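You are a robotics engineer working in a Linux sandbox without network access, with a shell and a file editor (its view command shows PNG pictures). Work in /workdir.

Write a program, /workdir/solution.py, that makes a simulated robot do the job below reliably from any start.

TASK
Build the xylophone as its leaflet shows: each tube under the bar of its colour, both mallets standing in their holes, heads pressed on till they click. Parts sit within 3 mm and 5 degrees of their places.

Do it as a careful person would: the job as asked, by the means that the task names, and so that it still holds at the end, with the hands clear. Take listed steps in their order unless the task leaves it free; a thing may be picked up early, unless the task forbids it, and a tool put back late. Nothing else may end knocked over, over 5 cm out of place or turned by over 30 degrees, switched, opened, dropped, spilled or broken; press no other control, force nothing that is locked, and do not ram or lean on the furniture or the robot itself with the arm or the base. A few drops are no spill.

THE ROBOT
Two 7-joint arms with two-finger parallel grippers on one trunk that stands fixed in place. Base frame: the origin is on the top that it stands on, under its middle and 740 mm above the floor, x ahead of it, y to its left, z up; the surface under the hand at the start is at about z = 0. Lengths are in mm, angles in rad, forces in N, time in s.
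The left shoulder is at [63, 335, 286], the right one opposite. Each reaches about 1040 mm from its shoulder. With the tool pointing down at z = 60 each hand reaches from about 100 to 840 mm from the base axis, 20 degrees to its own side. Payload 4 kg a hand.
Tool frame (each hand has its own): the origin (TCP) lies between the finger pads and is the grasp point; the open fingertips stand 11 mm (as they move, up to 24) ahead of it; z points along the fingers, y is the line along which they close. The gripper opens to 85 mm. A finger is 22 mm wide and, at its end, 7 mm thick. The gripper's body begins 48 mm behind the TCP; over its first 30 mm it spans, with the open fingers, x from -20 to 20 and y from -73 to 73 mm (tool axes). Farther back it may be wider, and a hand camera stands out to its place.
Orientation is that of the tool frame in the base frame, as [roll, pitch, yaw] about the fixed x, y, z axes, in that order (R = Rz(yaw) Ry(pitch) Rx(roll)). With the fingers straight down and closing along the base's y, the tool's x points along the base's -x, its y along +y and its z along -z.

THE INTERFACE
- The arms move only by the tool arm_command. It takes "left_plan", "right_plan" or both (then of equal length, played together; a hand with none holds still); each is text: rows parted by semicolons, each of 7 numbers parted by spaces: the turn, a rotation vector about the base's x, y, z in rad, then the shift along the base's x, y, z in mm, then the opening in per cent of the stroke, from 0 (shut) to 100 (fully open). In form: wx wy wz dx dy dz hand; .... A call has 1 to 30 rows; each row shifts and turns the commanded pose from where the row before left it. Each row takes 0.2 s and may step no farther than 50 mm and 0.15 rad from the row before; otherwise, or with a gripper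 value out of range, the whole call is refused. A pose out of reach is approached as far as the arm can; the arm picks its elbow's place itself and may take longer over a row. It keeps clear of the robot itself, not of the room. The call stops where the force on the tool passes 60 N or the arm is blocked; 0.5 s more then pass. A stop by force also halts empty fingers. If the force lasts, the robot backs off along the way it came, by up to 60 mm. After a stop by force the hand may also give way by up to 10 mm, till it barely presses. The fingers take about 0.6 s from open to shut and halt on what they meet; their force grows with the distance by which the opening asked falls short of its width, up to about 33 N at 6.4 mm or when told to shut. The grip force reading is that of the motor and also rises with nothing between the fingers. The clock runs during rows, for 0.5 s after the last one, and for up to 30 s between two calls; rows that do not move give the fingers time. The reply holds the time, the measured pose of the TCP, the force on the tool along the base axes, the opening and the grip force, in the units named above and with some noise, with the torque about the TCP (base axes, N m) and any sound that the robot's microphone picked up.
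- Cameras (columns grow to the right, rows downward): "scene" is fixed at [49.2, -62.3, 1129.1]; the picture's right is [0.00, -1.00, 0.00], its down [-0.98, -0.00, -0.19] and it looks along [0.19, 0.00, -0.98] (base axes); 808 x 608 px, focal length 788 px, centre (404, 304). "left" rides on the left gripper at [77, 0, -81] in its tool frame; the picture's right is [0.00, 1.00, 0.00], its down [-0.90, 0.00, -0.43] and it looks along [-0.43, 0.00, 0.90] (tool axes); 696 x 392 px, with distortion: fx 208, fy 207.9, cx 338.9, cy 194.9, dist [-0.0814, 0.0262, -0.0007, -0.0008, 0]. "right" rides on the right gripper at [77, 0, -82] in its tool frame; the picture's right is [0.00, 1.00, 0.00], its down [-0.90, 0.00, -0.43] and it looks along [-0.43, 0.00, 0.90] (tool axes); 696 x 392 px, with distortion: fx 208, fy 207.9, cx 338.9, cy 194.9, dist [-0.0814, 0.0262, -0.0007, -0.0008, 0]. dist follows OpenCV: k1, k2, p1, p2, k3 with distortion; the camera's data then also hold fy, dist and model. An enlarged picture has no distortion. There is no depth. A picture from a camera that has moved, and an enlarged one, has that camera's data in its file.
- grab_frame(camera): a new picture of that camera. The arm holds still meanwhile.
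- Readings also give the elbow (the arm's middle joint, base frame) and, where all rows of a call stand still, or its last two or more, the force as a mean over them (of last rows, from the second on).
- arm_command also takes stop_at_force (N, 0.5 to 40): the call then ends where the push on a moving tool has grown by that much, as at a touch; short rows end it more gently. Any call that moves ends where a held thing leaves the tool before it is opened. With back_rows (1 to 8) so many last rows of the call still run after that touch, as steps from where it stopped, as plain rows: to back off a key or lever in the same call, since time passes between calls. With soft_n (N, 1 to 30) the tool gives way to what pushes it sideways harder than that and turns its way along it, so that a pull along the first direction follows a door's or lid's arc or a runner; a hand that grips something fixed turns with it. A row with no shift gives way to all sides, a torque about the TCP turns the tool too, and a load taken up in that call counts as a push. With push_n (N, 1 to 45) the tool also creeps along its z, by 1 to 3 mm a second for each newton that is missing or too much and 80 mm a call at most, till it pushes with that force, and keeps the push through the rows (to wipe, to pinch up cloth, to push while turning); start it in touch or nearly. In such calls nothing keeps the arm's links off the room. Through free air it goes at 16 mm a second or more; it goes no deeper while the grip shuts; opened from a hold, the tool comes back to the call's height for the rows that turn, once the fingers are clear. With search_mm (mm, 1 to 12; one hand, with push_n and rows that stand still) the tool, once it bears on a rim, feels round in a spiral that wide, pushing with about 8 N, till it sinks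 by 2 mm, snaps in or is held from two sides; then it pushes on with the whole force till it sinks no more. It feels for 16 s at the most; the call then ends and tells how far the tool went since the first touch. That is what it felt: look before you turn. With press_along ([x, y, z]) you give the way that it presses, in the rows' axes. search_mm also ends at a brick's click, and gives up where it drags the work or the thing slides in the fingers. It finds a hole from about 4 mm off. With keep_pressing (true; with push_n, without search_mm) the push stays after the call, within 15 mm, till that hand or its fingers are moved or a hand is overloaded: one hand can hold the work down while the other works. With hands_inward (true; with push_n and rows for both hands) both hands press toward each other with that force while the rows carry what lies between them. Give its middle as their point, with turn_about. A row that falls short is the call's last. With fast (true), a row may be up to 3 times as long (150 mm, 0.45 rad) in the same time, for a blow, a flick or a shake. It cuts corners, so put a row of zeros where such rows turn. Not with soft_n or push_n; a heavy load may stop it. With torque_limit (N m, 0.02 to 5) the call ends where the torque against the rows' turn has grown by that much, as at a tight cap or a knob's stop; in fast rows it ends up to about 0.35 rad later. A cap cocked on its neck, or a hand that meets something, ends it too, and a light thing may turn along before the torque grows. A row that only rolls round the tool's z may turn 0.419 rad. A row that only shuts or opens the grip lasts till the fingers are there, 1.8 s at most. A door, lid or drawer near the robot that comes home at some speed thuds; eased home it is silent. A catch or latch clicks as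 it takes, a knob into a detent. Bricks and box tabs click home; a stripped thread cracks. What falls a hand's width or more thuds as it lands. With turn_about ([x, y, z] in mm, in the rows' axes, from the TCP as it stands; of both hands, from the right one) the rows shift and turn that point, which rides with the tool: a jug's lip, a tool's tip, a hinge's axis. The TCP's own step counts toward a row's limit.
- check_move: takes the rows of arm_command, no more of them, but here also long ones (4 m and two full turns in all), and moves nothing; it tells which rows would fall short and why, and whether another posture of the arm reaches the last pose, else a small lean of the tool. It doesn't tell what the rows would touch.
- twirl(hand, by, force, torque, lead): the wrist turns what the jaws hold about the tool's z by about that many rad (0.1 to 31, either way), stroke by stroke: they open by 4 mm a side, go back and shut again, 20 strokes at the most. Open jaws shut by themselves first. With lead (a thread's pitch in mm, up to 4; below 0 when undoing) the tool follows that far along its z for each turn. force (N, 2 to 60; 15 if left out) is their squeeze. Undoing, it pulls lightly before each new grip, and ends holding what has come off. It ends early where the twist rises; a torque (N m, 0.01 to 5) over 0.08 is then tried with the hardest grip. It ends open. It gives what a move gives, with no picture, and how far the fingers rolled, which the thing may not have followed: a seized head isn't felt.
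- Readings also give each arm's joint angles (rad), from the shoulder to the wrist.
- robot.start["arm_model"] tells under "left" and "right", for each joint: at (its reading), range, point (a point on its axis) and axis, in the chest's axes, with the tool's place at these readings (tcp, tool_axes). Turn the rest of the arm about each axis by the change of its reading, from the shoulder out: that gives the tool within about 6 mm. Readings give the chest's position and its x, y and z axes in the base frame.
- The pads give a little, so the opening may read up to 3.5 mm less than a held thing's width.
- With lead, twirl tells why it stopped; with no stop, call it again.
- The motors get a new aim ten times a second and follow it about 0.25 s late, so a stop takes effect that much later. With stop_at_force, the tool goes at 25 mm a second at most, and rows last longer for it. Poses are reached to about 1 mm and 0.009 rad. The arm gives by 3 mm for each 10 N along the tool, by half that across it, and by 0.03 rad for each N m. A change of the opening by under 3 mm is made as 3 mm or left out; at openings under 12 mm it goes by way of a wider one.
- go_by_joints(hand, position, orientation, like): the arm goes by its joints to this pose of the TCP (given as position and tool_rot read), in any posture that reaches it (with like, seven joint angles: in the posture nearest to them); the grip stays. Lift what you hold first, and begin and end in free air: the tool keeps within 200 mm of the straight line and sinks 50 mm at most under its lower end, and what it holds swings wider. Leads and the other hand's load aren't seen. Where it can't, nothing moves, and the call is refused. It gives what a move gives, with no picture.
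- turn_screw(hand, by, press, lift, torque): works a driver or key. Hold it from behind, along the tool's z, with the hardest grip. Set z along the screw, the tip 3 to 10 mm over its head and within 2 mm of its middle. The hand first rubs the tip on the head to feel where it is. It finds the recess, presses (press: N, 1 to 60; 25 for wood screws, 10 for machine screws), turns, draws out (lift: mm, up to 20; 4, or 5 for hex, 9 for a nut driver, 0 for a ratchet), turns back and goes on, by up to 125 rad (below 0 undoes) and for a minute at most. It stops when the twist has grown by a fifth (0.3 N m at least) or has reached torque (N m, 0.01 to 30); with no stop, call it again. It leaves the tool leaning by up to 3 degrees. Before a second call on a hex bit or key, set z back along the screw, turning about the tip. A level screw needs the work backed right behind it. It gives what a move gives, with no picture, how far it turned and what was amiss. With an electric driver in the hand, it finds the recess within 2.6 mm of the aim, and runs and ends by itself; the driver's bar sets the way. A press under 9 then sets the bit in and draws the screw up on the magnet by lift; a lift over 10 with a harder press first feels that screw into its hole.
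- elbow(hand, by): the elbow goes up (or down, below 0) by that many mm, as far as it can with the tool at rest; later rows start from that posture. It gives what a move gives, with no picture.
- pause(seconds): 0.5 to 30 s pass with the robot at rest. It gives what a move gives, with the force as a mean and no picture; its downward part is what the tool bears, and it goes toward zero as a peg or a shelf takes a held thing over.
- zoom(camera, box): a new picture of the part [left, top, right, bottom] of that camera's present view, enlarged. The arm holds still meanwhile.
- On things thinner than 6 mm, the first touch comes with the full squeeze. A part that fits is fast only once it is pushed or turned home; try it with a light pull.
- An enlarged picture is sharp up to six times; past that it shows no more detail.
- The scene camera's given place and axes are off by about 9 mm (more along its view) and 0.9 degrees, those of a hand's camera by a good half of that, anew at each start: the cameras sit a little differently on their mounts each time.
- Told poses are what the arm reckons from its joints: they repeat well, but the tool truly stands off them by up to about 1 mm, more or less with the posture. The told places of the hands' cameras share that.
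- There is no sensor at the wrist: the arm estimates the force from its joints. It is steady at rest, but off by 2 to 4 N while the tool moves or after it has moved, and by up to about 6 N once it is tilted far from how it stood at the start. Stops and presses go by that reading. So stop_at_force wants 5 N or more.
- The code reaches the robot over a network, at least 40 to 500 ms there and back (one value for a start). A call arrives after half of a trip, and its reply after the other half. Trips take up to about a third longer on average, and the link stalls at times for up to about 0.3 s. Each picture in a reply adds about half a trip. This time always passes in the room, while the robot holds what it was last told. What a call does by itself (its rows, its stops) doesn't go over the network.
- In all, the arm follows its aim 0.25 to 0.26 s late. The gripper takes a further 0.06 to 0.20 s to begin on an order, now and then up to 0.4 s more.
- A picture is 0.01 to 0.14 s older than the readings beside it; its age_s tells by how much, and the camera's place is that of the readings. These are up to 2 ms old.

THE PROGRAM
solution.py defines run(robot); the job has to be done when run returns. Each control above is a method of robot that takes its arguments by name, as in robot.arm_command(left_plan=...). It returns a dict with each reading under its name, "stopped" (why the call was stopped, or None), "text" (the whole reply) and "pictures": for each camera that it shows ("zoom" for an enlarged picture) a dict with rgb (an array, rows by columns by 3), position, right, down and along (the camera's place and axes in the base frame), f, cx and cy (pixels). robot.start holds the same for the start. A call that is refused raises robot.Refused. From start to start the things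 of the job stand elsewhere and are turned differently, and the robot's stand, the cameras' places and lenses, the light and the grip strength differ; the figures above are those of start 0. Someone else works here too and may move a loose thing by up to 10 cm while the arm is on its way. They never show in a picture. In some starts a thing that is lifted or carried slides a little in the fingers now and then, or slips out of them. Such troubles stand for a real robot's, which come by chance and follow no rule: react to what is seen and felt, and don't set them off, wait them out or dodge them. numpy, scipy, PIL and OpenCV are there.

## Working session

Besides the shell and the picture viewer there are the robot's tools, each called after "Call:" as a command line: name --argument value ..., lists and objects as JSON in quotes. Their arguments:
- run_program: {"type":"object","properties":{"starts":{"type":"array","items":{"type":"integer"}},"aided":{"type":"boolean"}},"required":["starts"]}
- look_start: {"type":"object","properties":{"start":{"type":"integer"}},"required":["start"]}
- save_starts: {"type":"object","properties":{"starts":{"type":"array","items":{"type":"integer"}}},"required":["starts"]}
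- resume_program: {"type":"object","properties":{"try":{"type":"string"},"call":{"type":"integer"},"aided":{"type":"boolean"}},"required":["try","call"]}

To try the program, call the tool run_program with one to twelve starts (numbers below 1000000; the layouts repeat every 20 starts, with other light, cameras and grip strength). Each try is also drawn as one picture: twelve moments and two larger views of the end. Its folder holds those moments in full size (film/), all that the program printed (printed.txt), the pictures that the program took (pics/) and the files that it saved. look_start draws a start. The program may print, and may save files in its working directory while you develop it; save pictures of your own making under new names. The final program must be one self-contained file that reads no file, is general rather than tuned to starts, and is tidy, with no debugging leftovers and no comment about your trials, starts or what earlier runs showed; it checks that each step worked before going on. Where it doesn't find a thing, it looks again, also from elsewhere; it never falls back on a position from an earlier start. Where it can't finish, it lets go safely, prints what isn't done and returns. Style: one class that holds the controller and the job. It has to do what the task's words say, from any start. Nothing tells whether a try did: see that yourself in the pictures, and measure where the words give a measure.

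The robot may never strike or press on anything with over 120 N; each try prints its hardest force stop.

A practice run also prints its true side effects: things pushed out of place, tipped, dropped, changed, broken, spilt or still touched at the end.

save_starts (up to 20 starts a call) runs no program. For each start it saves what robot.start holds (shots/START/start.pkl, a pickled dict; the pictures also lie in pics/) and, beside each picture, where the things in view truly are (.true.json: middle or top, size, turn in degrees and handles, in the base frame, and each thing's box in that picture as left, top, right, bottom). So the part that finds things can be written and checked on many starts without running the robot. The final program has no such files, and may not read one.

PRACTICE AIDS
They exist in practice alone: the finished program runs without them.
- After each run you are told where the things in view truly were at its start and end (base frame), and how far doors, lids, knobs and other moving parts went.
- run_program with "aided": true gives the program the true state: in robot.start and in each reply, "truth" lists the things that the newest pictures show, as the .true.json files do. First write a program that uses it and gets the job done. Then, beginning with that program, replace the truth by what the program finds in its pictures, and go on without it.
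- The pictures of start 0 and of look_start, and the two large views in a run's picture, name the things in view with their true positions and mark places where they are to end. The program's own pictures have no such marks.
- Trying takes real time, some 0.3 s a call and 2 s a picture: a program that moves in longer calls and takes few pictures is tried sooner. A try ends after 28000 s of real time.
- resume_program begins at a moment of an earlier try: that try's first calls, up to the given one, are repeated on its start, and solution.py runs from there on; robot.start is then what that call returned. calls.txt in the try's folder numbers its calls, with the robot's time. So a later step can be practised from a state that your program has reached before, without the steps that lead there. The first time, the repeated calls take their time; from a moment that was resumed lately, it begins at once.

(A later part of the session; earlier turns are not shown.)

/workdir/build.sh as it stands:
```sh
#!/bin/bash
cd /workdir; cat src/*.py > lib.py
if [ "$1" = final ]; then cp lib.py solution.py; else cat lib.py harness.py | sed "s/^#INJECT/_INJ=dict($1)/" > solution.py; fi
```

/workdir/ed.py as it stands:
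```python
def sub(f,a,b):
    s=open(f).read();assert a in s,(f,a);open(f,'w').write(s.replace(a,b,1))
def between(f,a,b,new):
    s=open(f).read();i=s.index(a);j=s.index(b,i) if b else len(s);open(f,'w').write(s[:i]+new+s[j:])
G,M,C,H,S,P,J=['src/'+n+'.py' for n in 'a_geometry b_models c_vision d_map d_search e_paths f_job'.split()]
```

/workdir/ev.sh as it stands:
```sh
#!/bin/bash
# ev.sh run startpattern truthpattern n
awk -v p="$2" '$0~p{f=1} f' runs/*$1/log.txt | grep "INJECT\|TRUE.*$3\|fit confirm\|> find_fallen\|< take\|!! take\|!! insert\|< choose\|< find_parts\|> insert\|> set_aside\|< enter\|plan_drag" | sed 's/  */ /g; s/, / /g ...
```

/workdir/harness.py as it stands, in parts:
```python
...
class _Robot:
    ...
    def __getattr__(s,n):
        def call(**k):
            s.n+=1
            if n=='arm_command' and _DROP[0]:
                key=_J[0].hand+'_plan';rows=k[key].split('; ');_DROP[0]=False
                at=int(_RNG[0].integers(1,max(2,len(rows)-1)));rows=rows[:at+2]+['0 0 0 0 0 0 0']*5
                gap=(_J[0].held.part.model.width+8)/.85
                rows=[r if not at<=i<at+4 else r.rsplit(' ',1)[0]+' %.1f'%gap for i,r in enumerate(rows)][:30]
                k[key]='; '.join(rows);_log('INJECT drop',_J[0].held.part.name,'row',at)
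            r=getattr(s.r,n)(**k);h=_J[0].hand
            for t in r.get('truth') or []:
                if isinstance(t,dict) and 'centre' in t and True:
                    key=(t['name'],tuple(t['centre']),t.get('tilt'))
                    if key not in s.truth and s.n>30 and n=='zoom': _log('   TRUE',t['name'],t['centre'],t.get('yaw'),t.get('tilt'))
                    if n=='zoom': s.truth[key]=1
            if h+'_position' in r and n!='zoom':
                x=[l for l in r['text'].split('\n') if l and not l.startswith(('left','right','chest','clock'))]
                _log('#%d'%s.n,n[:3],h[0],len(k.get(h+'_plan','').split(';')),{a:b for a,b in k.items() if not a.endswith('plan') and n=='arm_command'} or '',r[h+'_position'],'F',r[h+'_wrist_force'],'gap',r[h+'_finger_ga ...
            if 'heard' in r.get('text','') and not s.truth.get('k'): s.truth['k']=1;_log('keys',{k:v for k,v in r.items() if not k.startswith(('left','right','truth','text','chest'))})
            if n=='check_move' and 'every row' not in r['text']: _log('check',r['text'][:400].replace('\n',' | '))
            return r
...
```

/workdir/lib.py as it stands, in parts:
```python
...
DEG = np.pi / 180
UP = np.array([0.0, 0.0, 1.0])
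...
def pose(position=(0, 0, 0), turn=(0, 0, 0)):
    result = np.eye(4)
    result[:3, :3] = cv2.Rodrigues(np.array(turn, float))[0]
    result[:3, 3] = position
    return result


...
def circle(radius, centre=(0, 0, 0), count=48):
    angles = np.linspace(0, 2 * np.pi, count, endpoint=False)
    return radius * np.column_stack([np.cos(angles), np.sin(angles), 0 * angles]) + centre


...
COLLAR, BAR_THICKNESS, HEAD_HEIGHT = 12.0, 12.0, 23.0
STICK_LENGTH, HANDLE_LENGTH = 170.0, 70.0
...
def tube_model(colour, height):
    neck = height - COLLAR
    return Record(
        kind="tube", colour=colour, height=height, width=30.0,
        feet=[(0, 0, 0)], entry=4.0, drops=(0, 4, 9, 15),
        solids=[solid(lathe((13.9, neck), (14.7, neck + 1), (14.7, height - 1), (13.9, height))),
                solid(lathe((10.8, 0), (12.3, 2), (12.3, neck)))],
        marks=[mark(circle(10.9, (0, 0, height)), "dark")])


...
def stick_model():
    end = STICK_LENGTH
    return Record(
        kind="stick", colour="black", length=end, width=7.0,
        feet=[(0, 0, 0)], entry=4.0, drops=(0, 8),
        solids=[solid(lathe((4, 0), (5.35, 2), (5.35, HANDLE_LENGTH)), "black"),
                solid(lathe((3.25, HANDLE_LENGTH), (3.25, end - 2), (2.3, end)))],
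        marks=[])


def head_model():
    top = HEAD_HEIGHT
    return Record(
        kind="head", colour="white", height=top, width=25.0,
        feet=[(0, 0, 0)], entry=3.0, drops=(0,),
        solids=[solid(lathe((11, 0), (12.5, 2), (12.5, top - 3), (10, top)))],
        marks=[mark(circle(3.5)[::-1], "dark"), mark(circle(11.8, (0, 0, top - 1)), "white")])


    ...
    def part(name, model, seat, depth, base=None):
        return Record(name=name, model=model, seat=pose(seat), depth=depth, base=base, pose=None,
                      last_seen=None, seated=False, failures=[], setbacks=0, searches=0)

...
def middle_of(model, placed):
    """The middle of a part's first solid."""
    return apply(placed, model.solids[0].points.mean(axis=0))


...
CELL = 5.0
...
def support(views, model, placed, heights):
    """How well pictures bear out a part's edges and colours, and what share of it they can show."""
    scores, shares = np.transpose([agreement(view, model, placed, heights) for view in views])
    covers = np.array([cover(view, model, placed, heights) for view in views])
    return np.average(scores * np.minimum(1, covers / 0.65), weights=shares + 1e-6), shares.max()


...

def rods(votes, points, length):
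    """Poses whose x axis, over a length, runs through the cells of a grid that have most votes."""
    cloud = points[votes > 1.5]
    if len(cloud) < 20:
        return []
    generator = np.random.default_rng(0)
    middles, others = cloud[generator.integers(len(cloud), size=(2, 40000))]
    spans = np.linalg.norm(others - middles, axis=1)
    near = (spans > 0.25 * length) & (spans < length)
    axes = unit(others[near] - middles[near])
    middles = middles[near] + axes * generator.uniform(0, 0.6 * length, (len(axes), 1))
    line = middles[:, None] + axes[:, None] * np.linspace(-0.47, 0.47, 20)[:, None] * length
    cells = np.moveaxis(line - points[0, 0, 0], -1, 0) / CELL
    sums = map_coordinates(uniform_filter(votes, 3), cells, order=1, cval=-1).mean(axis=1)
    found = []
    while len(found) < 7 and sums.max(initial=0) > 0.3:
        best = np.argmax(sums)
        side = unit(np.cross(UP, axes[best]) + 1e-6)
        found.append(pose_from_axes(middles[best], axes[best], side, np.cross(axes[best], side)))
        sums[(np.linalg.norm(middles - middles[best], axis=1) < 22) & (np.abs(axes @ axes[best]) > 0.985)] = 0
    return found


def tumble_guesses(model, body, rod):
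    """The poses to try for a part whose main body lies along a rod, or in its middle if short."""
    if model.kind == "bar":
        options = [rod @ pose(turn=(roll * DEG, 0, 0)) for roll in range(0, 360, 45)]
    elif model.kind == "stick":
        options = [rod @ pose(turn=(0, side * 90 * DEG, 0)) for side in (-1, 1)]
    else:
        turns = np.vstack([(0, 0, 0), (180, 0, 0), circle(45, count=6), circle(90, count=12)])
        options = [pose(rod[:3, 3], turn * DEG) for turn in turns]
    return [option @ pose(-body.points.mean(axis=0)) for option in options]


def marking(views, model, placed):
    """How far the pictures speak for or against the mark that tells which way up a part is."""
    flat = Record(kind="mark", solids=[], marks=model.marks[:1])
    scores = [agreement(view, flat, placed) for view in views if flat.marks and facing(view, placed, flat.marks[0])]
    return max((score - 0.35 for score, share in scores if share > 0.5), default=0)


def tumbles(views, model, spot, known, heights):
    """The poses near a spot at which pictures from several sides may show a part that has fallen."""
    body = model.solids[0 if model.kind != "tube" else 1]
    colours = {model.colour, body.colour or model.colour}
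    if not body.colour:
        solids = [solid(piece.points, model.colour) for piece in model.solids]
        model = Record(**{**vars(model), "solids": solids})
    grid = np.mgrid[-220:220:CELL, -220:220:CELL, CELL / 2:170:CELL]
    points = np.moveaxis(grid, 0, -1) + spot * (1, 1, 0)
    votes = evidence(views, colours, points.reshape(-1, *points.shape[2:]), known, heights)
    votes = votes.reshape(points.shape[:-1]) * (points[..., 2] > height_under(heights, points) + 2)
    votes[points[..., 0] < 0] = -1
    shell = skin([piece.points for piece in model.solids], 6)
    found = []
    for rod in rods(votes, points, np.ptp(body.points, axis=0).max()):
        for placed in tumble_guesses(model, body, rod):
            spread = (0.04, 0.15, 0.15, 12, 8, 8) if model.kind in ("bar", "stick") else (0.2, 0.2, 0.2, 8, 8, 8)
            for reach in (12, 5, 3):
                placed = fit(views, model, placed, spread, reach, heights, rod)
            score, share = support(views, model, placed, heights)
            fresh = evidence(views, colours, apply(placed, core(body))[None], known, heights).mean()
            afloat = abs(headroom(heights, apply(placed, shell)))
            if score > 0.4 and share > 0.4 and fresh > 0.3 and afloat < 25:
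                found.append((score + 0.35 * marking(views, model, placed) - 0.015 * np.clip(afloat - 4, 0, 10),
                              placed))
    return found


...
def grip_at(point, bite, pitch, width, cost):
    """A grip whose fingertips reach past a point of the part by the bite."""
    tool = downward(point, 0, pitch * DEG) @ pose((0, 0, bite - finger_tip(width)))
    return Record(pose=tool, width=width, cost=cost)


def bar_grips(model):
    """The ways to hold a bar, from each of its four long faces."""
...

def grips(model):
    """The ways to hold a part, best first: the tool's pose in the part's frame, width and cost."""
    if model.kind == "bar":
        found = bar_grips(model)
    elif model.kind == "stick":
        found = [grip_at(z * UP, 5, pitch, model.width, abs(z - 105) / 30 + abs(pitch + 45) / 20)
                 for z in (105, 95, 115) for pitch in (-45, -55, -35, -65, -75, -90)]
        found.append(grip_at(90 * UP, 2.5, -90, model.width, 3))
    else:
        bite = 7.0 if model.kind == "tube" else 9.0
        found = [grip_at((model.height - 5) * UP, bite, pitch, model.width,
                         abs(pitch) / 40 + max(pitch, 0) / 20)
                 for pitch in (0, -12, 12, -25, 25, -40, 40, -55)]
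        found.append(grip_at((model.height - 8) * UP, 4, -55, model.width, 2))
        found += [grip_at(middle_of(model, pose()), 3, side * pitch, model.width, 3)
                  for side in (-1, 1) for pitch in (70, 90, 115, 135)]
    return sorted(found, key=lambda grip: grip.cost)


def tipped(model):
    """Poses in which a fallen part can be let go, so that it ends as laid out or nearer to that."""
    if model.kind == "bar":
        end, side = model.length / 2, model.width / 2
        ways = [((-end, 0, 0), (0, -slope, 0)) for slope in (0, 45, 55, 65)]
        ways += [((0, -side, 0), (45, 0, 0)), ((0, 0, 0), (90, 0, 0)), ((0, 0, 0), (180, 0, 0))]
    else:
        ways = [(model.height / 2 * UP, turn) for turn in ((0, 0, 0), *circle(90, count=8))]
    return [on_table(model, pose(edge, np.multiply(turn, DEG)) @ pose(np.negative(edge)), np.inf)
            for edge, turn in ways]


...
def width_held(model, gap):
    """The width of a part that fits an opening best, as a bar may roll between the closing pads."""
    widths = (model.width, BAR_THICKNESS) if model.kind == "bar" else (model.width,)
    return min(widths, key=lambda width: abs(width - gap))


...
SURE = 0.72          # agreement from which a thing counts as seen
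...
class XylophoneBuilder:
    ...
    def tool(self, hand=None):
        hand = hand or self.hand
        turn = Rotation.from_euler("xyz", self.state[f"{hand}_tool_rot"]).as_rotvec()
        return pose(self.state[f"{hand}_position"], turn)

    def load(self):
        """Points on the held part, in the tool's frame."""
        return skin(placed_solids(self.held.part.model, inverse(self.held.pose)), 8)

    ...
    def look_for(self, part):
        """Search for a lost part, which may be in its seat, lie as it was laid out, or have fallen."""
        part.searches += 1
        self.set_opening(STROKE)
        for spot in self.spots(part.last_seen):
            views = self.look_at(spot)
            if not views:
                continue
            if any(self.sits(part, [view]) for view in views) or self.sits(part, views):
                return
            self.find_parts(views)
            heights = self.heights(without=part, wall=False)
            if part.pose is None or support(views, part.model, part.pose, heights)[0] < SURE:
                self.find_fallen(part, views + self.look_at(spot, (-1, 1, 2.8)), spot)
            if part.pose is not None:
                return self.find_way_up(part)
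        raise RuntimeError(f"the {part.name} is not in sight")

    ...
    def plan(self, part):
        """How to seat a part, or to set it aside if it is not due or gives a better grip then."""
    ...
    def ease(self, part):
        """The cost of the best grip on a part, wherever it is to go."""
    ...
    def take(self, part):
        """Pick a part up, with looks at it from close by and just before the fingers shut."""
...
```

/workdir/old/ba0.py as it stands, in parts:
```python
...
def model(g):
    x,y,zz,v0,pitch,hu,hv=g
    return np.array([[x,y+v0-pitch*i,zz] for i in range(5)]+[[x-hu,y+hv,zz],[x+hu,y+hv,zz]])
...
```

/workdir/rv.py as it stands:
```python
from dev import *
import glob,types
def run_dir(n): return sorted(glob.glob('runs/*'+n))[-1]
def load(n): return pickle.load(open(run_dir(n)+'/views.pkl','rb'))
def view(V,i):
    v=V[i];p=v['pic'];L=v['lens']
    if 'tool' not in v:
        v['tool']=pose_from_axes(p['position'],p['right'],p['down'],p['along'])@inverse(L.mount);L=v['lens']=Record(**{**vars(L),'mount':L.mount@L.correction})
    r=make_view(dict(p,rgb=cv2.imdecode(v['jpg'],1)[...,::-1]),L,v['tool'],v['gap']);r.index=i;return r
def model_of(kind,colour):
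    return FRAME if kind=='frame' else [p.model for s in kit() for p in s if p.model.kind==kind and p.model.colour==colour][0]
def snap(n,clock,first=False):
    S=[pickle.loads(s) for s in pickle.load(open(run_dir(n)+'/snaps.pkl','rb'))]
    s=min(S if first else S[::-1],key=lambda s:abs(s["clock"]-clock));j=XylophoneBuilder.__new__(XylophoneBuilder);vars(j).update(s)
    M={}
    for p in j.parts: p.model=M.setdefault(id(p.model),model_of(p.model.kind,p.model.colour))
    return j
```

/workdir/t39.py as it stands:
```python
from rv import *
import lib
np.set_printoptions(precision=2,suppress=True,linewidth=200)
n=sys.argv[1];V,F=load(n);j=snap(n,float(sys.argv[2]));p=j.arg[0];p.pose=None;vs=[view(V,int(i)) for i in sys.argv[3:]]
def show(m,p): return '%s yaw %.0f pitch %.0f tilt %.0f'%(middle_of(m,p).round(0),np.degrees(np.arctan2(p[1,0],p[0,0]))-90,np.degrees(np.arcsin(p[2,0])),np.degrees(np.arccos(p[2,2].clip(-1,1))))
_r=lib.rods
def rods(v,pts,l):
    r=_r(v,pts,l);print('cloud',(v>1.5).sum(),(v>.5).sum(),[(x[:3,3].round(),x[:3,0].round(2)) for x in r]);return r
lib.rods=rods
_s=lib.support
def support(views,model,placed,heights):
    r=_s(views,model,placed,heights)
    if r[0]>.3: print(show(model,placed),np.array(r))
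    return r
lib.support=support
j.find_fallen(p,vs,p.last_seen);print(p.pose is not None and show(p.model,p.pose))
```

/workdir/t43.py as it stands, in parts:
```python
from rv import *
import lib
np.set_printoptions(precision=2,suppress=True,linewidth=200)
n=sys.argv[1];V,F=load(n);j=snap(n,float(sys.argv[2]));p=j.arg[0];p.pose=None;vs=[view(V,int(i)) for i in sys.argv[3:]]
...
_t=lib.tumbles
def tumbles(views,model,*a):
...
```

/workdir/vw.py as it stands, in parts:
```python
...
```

View /workdir/v/b.jpg

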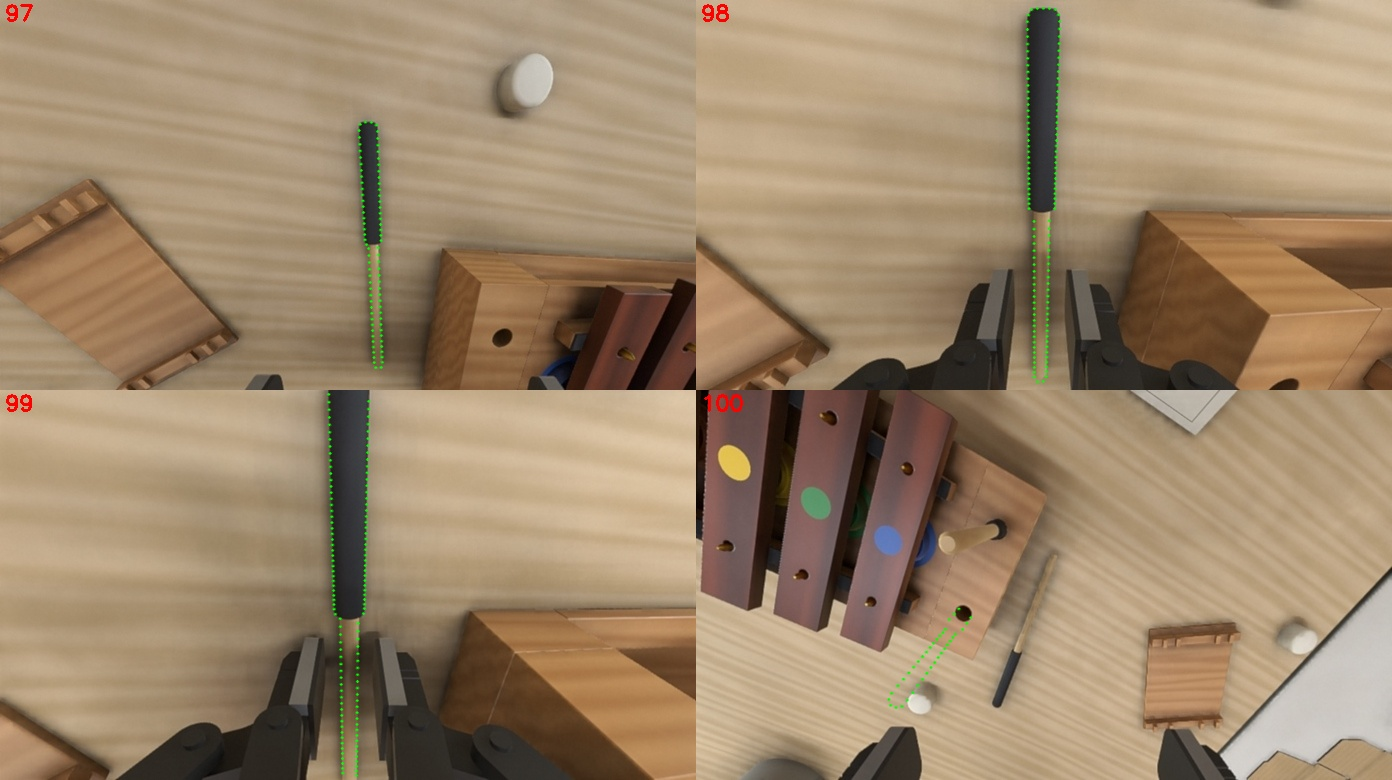

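View /workdir/v/a.jpg

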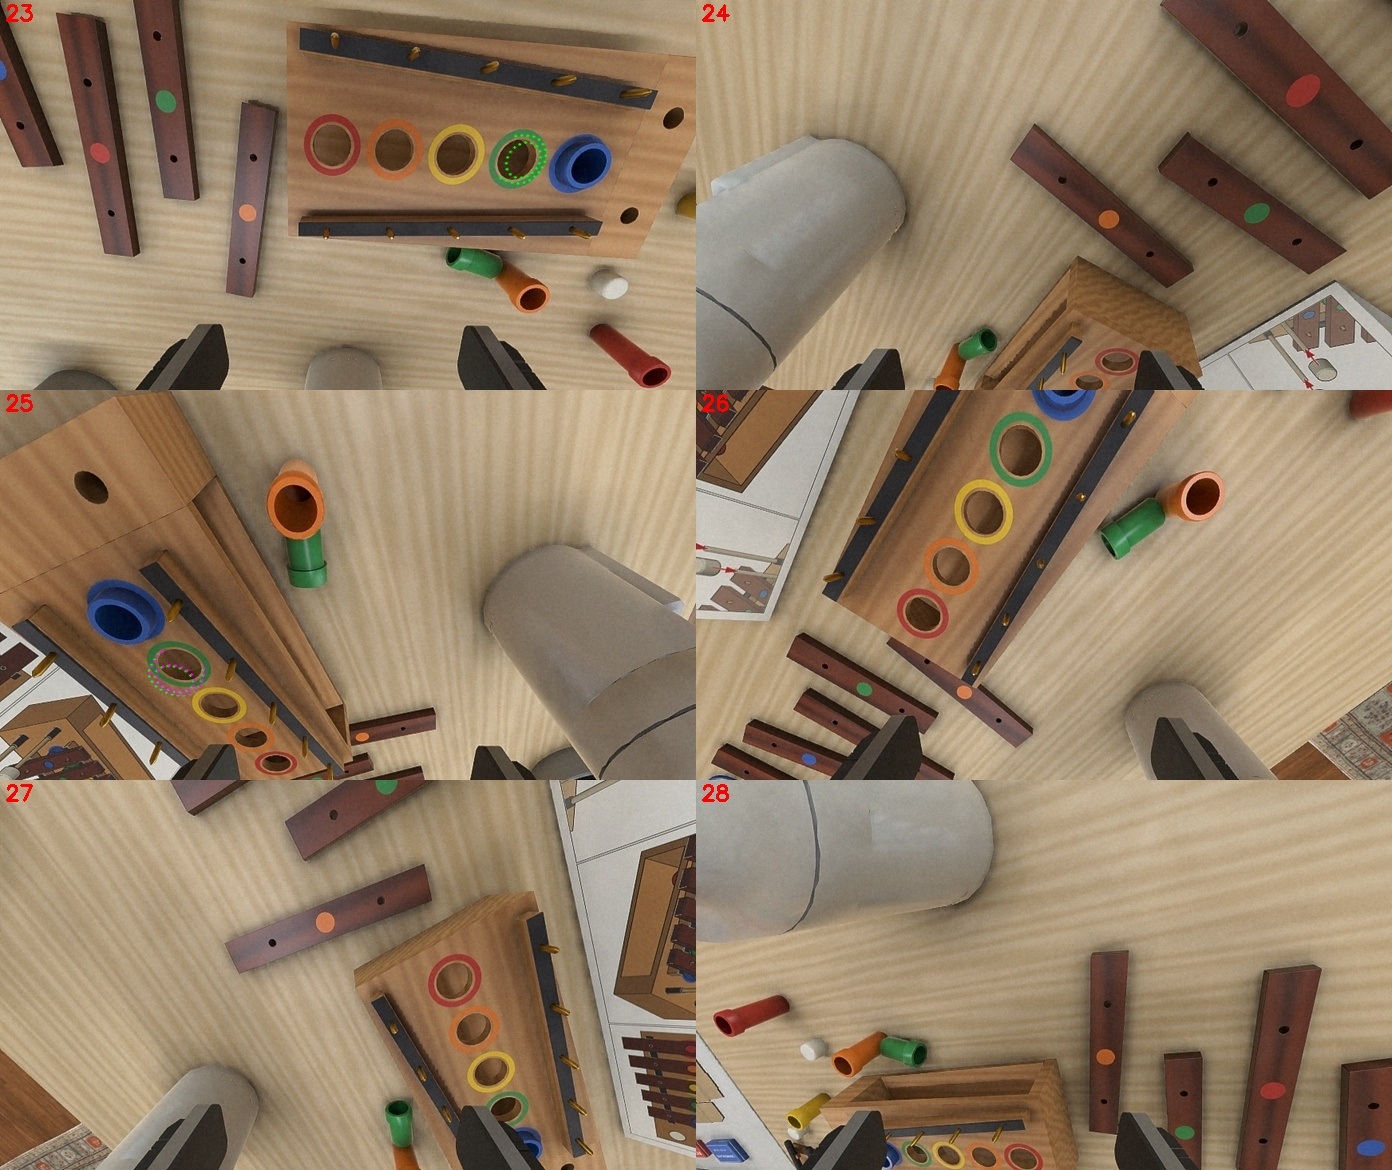

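```bash
cd /workdir && cat > p6.py <<'EOF'
from ed import *
sub(M,'''height=height, width=30.0,
''','''height=height, width=30.0,
        waists=[(height - COLLAR / 2, 30.0), (10, 24.6)],
''')
sub(M,'''length=end, width=7.0,
''','''length=end, width=7.0, waists=[(HANDLE_LENGTH - 13, 10.7)],
''')
sub(M,'''height=top, width=25.0,
''','''height=top, width=25.0, waists=[(10, 25.0)],
''')
between(P,'def grips(model)','def tipped','''def round_grips(model):
    """The ways to hold a round part: from its upper end, or from all sides where it has fallen."""
    if model.kind == "stick":
        found = [grip_at(z * UP, 5, pitch, model.width, abs(z - 105) / 30 + abs(pitch + 45) / 20)
                 for z in (105, 95, 115) for pitch in (-45, -55, -35, -65, -75, -90)]
    else:
        bite = 7.0 if model.kind == "tube" else 9.0
        found = [grip_at((model.height - 5) * UP, bite, pitch, model.width,
                         abs(pitch) / 40 + max(pitch, 0) / 20)
                 for pitch in (0, -12, 12, -25, 25, -40, 40, -55)]
        found.append(grip_at((model.height - 8) * UP, 4, -55, model.width, 2))
    return found + [grip_at(z * UP, 4.3, side * pitch, width, 3) for z, width in model.waists
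                    for side in (-1, 1) for pitch in (70, 90, 115, 135)]


def grips(model):
    """The ways to hold a part, best first: the tool's pose in the part's frame, width and cost."""
    found = bar_grips(model) if model.kind == "bar" else round_grips(model)
    return sorted(found, key=lambda grip: grip.cost)


''')
sub(P,'''    widths = (model.width, BAR_THICKNESS) if model.kind == "bar" else (model.width,)
    return min(widths, key=lambda width: abs(width - gap))''','''    return min((grip.width for grip in grips(model)), key=lambda width: abs(width - gap))''')
sub(J,'''            if part.pose is None or support(views, part.model, part.pose, heights)[0] < SURE:
''','''            if part.pose is None or support(views, part.model, part.pose, heights)[0] < SURE:
                spot = spot if part.pose is None else middle_of(part.model, part.pose)
''')
EOF
python p6.py && ./build.sh && python t39.py 028_start284 521.8 83 84 85 86 87 88;  python vw.py 028_start284 83 84 85 86 87 88 raw; cat > t42.py <<'EOF'
from rv import *
import lib,time
for n,t,name in (('028_start283',500,'green tube'),('028_start282',617.1,'second stick'),('028_start282',770.3,'second stick')):
    S=[pickle.loads(s) for s in pickle.load(open(run_dir(n)+'/snaps.pkl','rb'))]
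    t=min(s['clock'] for s in S if s['clock']>t-1 and isinstance(s['arg'][0],list))
    j=snap(n,t,True)
    p=[q for q in j.parts if q.name==name][0];t0=time.time();p.failures=[]
    print(n,j.clock,middle_of(p.model,p.pose).round(1),p.pose[:3,2].round(2),j.ease(p))
    pl=j.plan(p);print(time.time()-t0,pl and (pl.hand,pl.cost,pl.take.width,pl.take.tool[:3,3].round(),pl.take.tool[:3,2].round(2),pl.leave.goal[:3,2:].round(1)))
EOF
python t42.py
```

```text
cloud 45 474 []
False
028_start283 521.2 [ 236.1 -431.3   15.1] [0.32 0.94 0.07] inf
3.0875706672668457 None
028_start282 617.1 [ 266.7 -198.5    5.7] [1.   0.08 0.02] 4.620860730098251
3.62524676322937 ('right', np.float64(5.90501426806032), 10.7, array([ 299., -194.,   27.]), array([ 0.02, -0.07, -1.  ]), array([[   0.9,  298.6],
       [   0.5, -420.8],
       [   0. ,   19. ]]))
028_start282 770.3 [ 260.7 -163.3    5.6] [1.   0.08 0.01] 10.118604253204584
4.2318830490112305 ('right', np.float64(11.325504386115622), 10.7, array([ 293., -161.,   26.]), array([ 0.01,  0.  , -1.  ]), array([[   0.9,  298.6],
       [   0.5, -420.8],
       [   0. ,   19. ]]))
```

View /workdir/v/a.jpg

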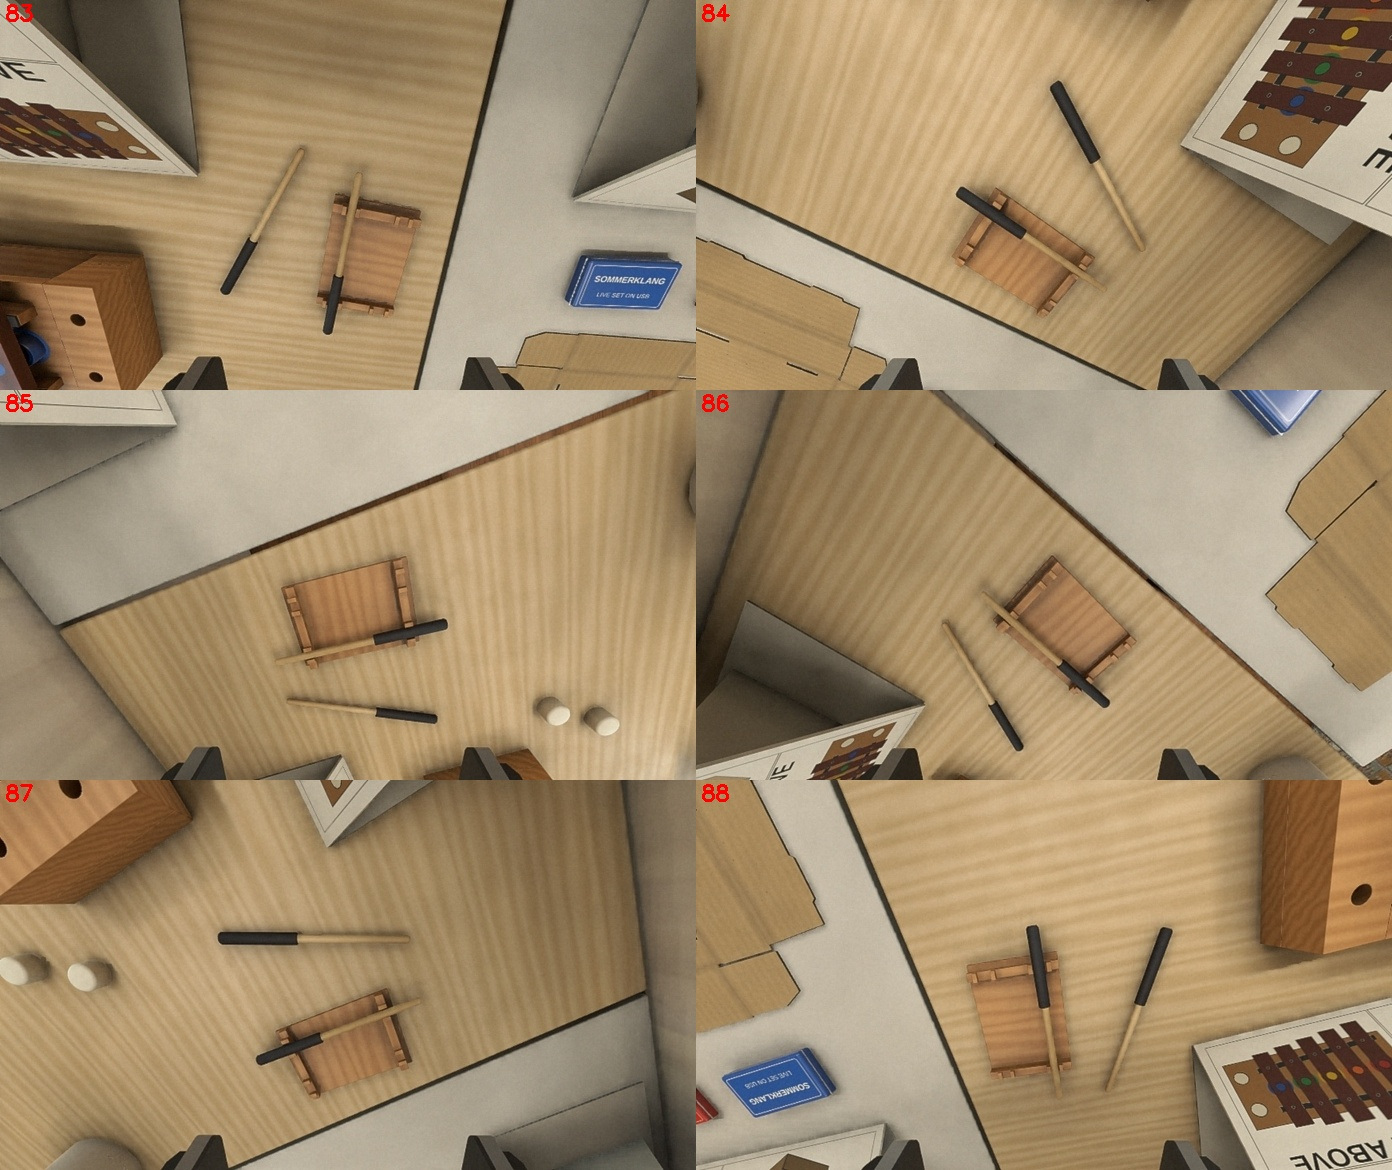

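```bash
cd /workdir && cat > p6.py <<'EOF'
from ed import *
sub(S,'def rods(votes, points, length):','def rods(votes, points, length, width):')
sub(S,'''    sums = map_coordinates(uniform_filter(votes, 3), cells, order=1, cval=-1).mean(axis=1)''',
'''    blurred = uniform_filter(votes, 3 if width > 3 * CELL else 1)
    sums = map_coordinates(blurred, cells, order=1, cval=-1).mean(axis=1)''')
sub(S,'np.ptp(body.points, axis=0).max()):','np.ptp(body.points, axis=0).max(), model.width):')
EOF
python p6.py && ./build.sh "tube=(1,.08),head=(1,.3),stick=(1,.6)" && python t43.py 028_start284 521.8 83 84 85 86 87 88; python t43.py 028_start282 575.3 91 92 93 94 95 96; for r in 280 281 285; do ./ev.sh 028_start$r "INJECT drop.*head" "head" 12 150; done
```

```text
0.88 [ 380. -186.    4.] axis [ 0.89 -0.46  0.01] tilt 89 mark 0.00
0.88 [ 380. -186.    4.] axis [ 0.89 -0.46  0.01] tilt 89 mark 0.00
0.88 [ 380. -186.    4.] axis [ 0.89 -0.46  0.01] tilt 89 mark 0.00
0.59 [ 398. -195.    5.] axis [-0.88  0.47 -0.02] tilt 91 mark 0.00
0.59 [ 398. -196.    5.] axis [-0.88  0.47 -0.01] tilt 91 mark 0.00
0.47 [ 385. -188.    4.] axis [-0.88  0.47 -0.02] tilt 91 mark 0.00
3.790126323699951 [ 380. -186.    6.] axis [ 0.89 -0.46  0.01] tilt 89
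0.96 [ 267. -199.    5.] axis [1.   0.08 0.02] tilt 89 mark 0.00
0.96 [ 267. -199.    5.] axis [1.   0.08 0.02] tilt 89 mark 0.00
0.96 [ 267. -199.    5.] axis [1.   0.08 0.02] tilt 89 mark 0.00
0.96 [ 267. -199.    5.] axis [1.   0.08 0.02] tilt 89 mark 0.00
0.96 [ 267. -199.    5.] axis [1.   0.08 0.02] tilt 89 mark 0.00
0.96 [ 267. -199.    5.] axis [1.   0.08 0.02] tilt 89 mark 0.00
2.962428331375122 [ 267. -199.    6.] axis [1.   0.08 0.02] tilt 89
 664.8 INJECT drop first head row 6
 668.8 !! insert ('the first head slipped out')
 673.2 TRUE mallet head [409.0 -270.0 12.0] -42.0 0
 689.2 < find_parts [first head,second head]
 716.5 > find_fallen first head [view116,view117,view118,view119,view120] [ 408.863 -270.438 11.25 ]
 716.5 < choose first head
 748.8 < find_parts []
 748.8 fit confirm head view121 at [ 409.6 -269.5 1. ] agree 0.91 1.00
 751.0 fit confirm head view122 at [ 409.2 -271.1 1. ] agree 0.87 1.00
 753.1 fit confirm head view123 at [ 409. -270.9 0.3] agree 0.84 1.00
 756.6 < take {hand=right take={tool=<406.3 -273.6 33.5|-94 15> width=25.00 gap=45.00} leave={tool=<411.3 -223.7 220.2|14 12> goal=<408.3 -224.5 187.5
 756.6 > insert first head
 876.3 INJECT drop second head row 1
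 879.6 !! insert ('the second head slipped out')
 886.5 TRUE mallet head [484.0 -79.0 12.0] -136.0 0
 902.1 < find_parts [second head]
 934.5 > find_fallen second head [view130,view131,view132,view133,view134] [483.536 -79.977 11.25 ]
 934.5 < choose second head
 968.0 < find_parts []
 968.0 fit confirm head view135 at [483.6 -78.8 0.6] agree 0.92 1.00
 970.6 fit confirm head view136 at [484.6 -79.3 1. ] agree 0.87 1.00
 973.3 fit confirm head view137 at [484.5 -79.1 0.8] agree 0.85 1.00
 977.4 < take {hand=right take={tool=<485.4 -78.9 33.6|-5 3> width=25.00 gap=45.00} leave={tool=<347.7 -125.0 220.6|30 0> goal=<347.7 -125.0 187.5|0 5
 977.4 > insert second head
 808.4 INJECT drop second head row 3
 812.2 !! insert ('the second head slipped out')
 816.1 TRUE mallet head [350.0 -185.0 12.0] 49.0 0
 833.3 < find_parts [second head]
 864.8 > find_fallen second head [view119,view120,view121,view122,view123] [ 349.465 -185.469 11.251]
 864.8 < choose second head
 898.6 < find_parts []
 898.6 fit confirm head view124 at [ 349.8 -187.8 1.4] agree 0.76 1.00
 901.3 fit confirm head view125 at [ 349.9 -188.1 1.7] agree 0.70 1.00
 904.4 fit confirm head view126 at [ 350.4 -189.2 2.2] agree 0.72 1.00
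 908.1 < take {hand=right take={tool=<350.2 -190.0 33.6|-74 17> width=25.00 gap=45.00} leave={tool=<351.0 -121.4 219.2|45 25> goal=<346.5 -125.9 187.5
 908.1 > insert second head
```

```bash
cd /workdir && cat > p6.py <<'EOF'
from ed import *
between(S,'def tumble_guesses','def marking','''def tumble_guesses(model, body, rod):
    """The poses to try for a part whose main body lies along a rod, or in its middle if short.

    With them come the spread of the fit and the axes in which that is given.
    """
    spread, lying = (0.04, 0.15, 0.15, 12, 8, 8), circle(90, count=12)
    if model.kind == "bar":
        turns = [(roll, 0, 0) for roll in range(0, 360, 45)]
    elif model.kind == "stick":
        turns = [(0, -90, 0), (0, 90, 0)]
    elif model.kind == "tube":
        turns = [(0, 0, 0), (180, 0, 0), *lying, *circle(45, count=6)]
        spread, rod = (0.2, 0.2, 0.2, 8, 8, 8), pose(rod[:3, 3])
    else:
        turns = [(0, 0, 0), (180, 0, 0), *lying]
        spread, rod = (1e-4, 1e-4, 0.2, 8, 8, 8), pose(rod[:3, 3])
    middle = pose(-body.points.mean(axis=0))
    return [(rod @ pose(turn=np.multiply(turn, DEG)) @ middle, spread, rod) for turn in turns]


''')
sub(S,'''        for placed in tumble_guesses(model, body, rod):
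            spread = (0.04, 0.15, 0.15, 12, 8, 8) if model.kind in ("bar", "stick") else (0.2, 0.2, 0.2, 8, 8, 8)
''','''        for placed, spread, axes in tumble_guesses(model, body, rod):
''')
sub(S,'spread, reach, heights, rod)','spread, reach, heights, axes)')
EOF
python p6.py && ./build.sh "tube=(1,.08),head=(1,.3),stick=(1,.6)" && (python t43.py 028_start285 812.2 119 120 121 122 123 > o1.txt & python t43.py 027_start274 701.4 127 128 129 130 131 132; wait; cat o1.txt); python vw.py 028_start285 119 120 121 122 123 raw
```

```text
0.82 [ 211. -669.   10.] axis [0. 0. 1.] tilt 0 mark 0.00
0.82 [ 211. -669.   10.] axis [0. 0. 1.] tilt 0 mark 0.00
0.82 [ 211. -669.   10.] axis [0. 0. 1.] tilt 0 mark 0.00
0.82 [ 211. -669.   10.] axis [0. 0. 1.] tilt 0 mark 0.00
0.82 [ 211. -669.   10.] axis [0. 0. 1.] tilt 0 mark 0.00
0.63 [ 211. -668.   12.] axis [ 0.98  0.21 -0.  ] tilt 90 mark -0.15
18.07110333442688 [ 211. -669.   11.] axis [0. 0. 1.] tilt 0
0.58 [ 350. -186.   11.] axis [-0. -0.  1.] tilt 0 mark 0.00
0.58 [ 350. -186.   11.] axis [ 0. -0.  1.] tilt 0 mark 0.00
0.57 [ 350. -186.   11.] axis [-0. -0.  1.] tilt 0 mark 0.00
0.57 [ 350. -186.   11.] axis [-0. -0.  1.] tilt 0 mark 0.00
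0.57 [ 350. -186.   11.] axis [-0. -0.  1.] tilt 0 mark 0.00
0.57 [ 350. -186.   11.] axis [ 0. -0.  1.] tilt 0 mark 0.00
21.00216245651245 [ 350. -186.   11.] axis [-0. -0.  1.] tilt 0
```

View /workdir/v/a.jpg

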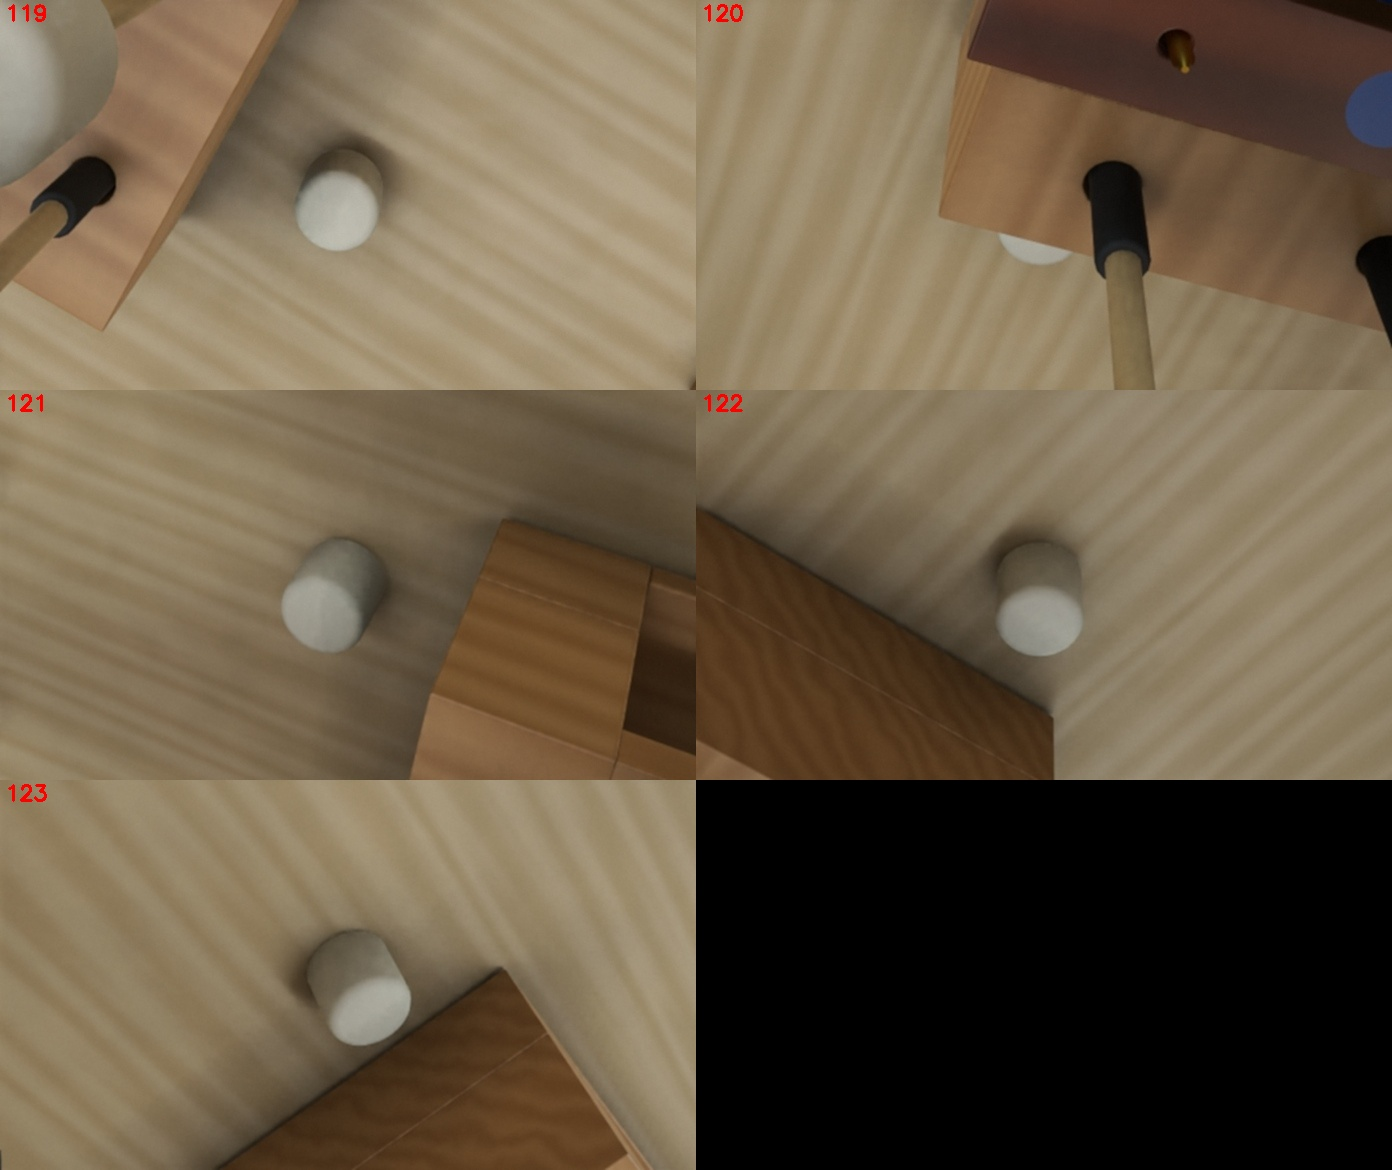

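```bash
cd /workdir && cat > p6.py <<'EOF'
from ed import *
sub(S,'    if not body.colour:\n','    if model.kind == "tube":\n')
sub('harness.py',"at=int(_RNG[0].integers(1,max(2,len(rows)-1)));","at=int(_RNG[0].integers(1 if _J[0].held.part.model.kind!='head' else max(1,len(rows)//2),max(2,len(rows)-1)));")
EOF
python p6.py && ./build.sh "tube=(1,.06),head=(1,.8),stick=(1,.4)" && python t43.py 028_start285 812.2 119 120 121 122 123 | tail -3
```

```text
0.60 [ 350. -186.   11.] axis [-0. -0.  1.] tilt 0 mark 0.00
0.60 [ 350. -186.   11.] axis [ 0. -0.  1.] tilt 0 mark 0.00
18.148949146270752 [ 350. -186.   11.] axis [-0. -0.  1.] tilt 0
```

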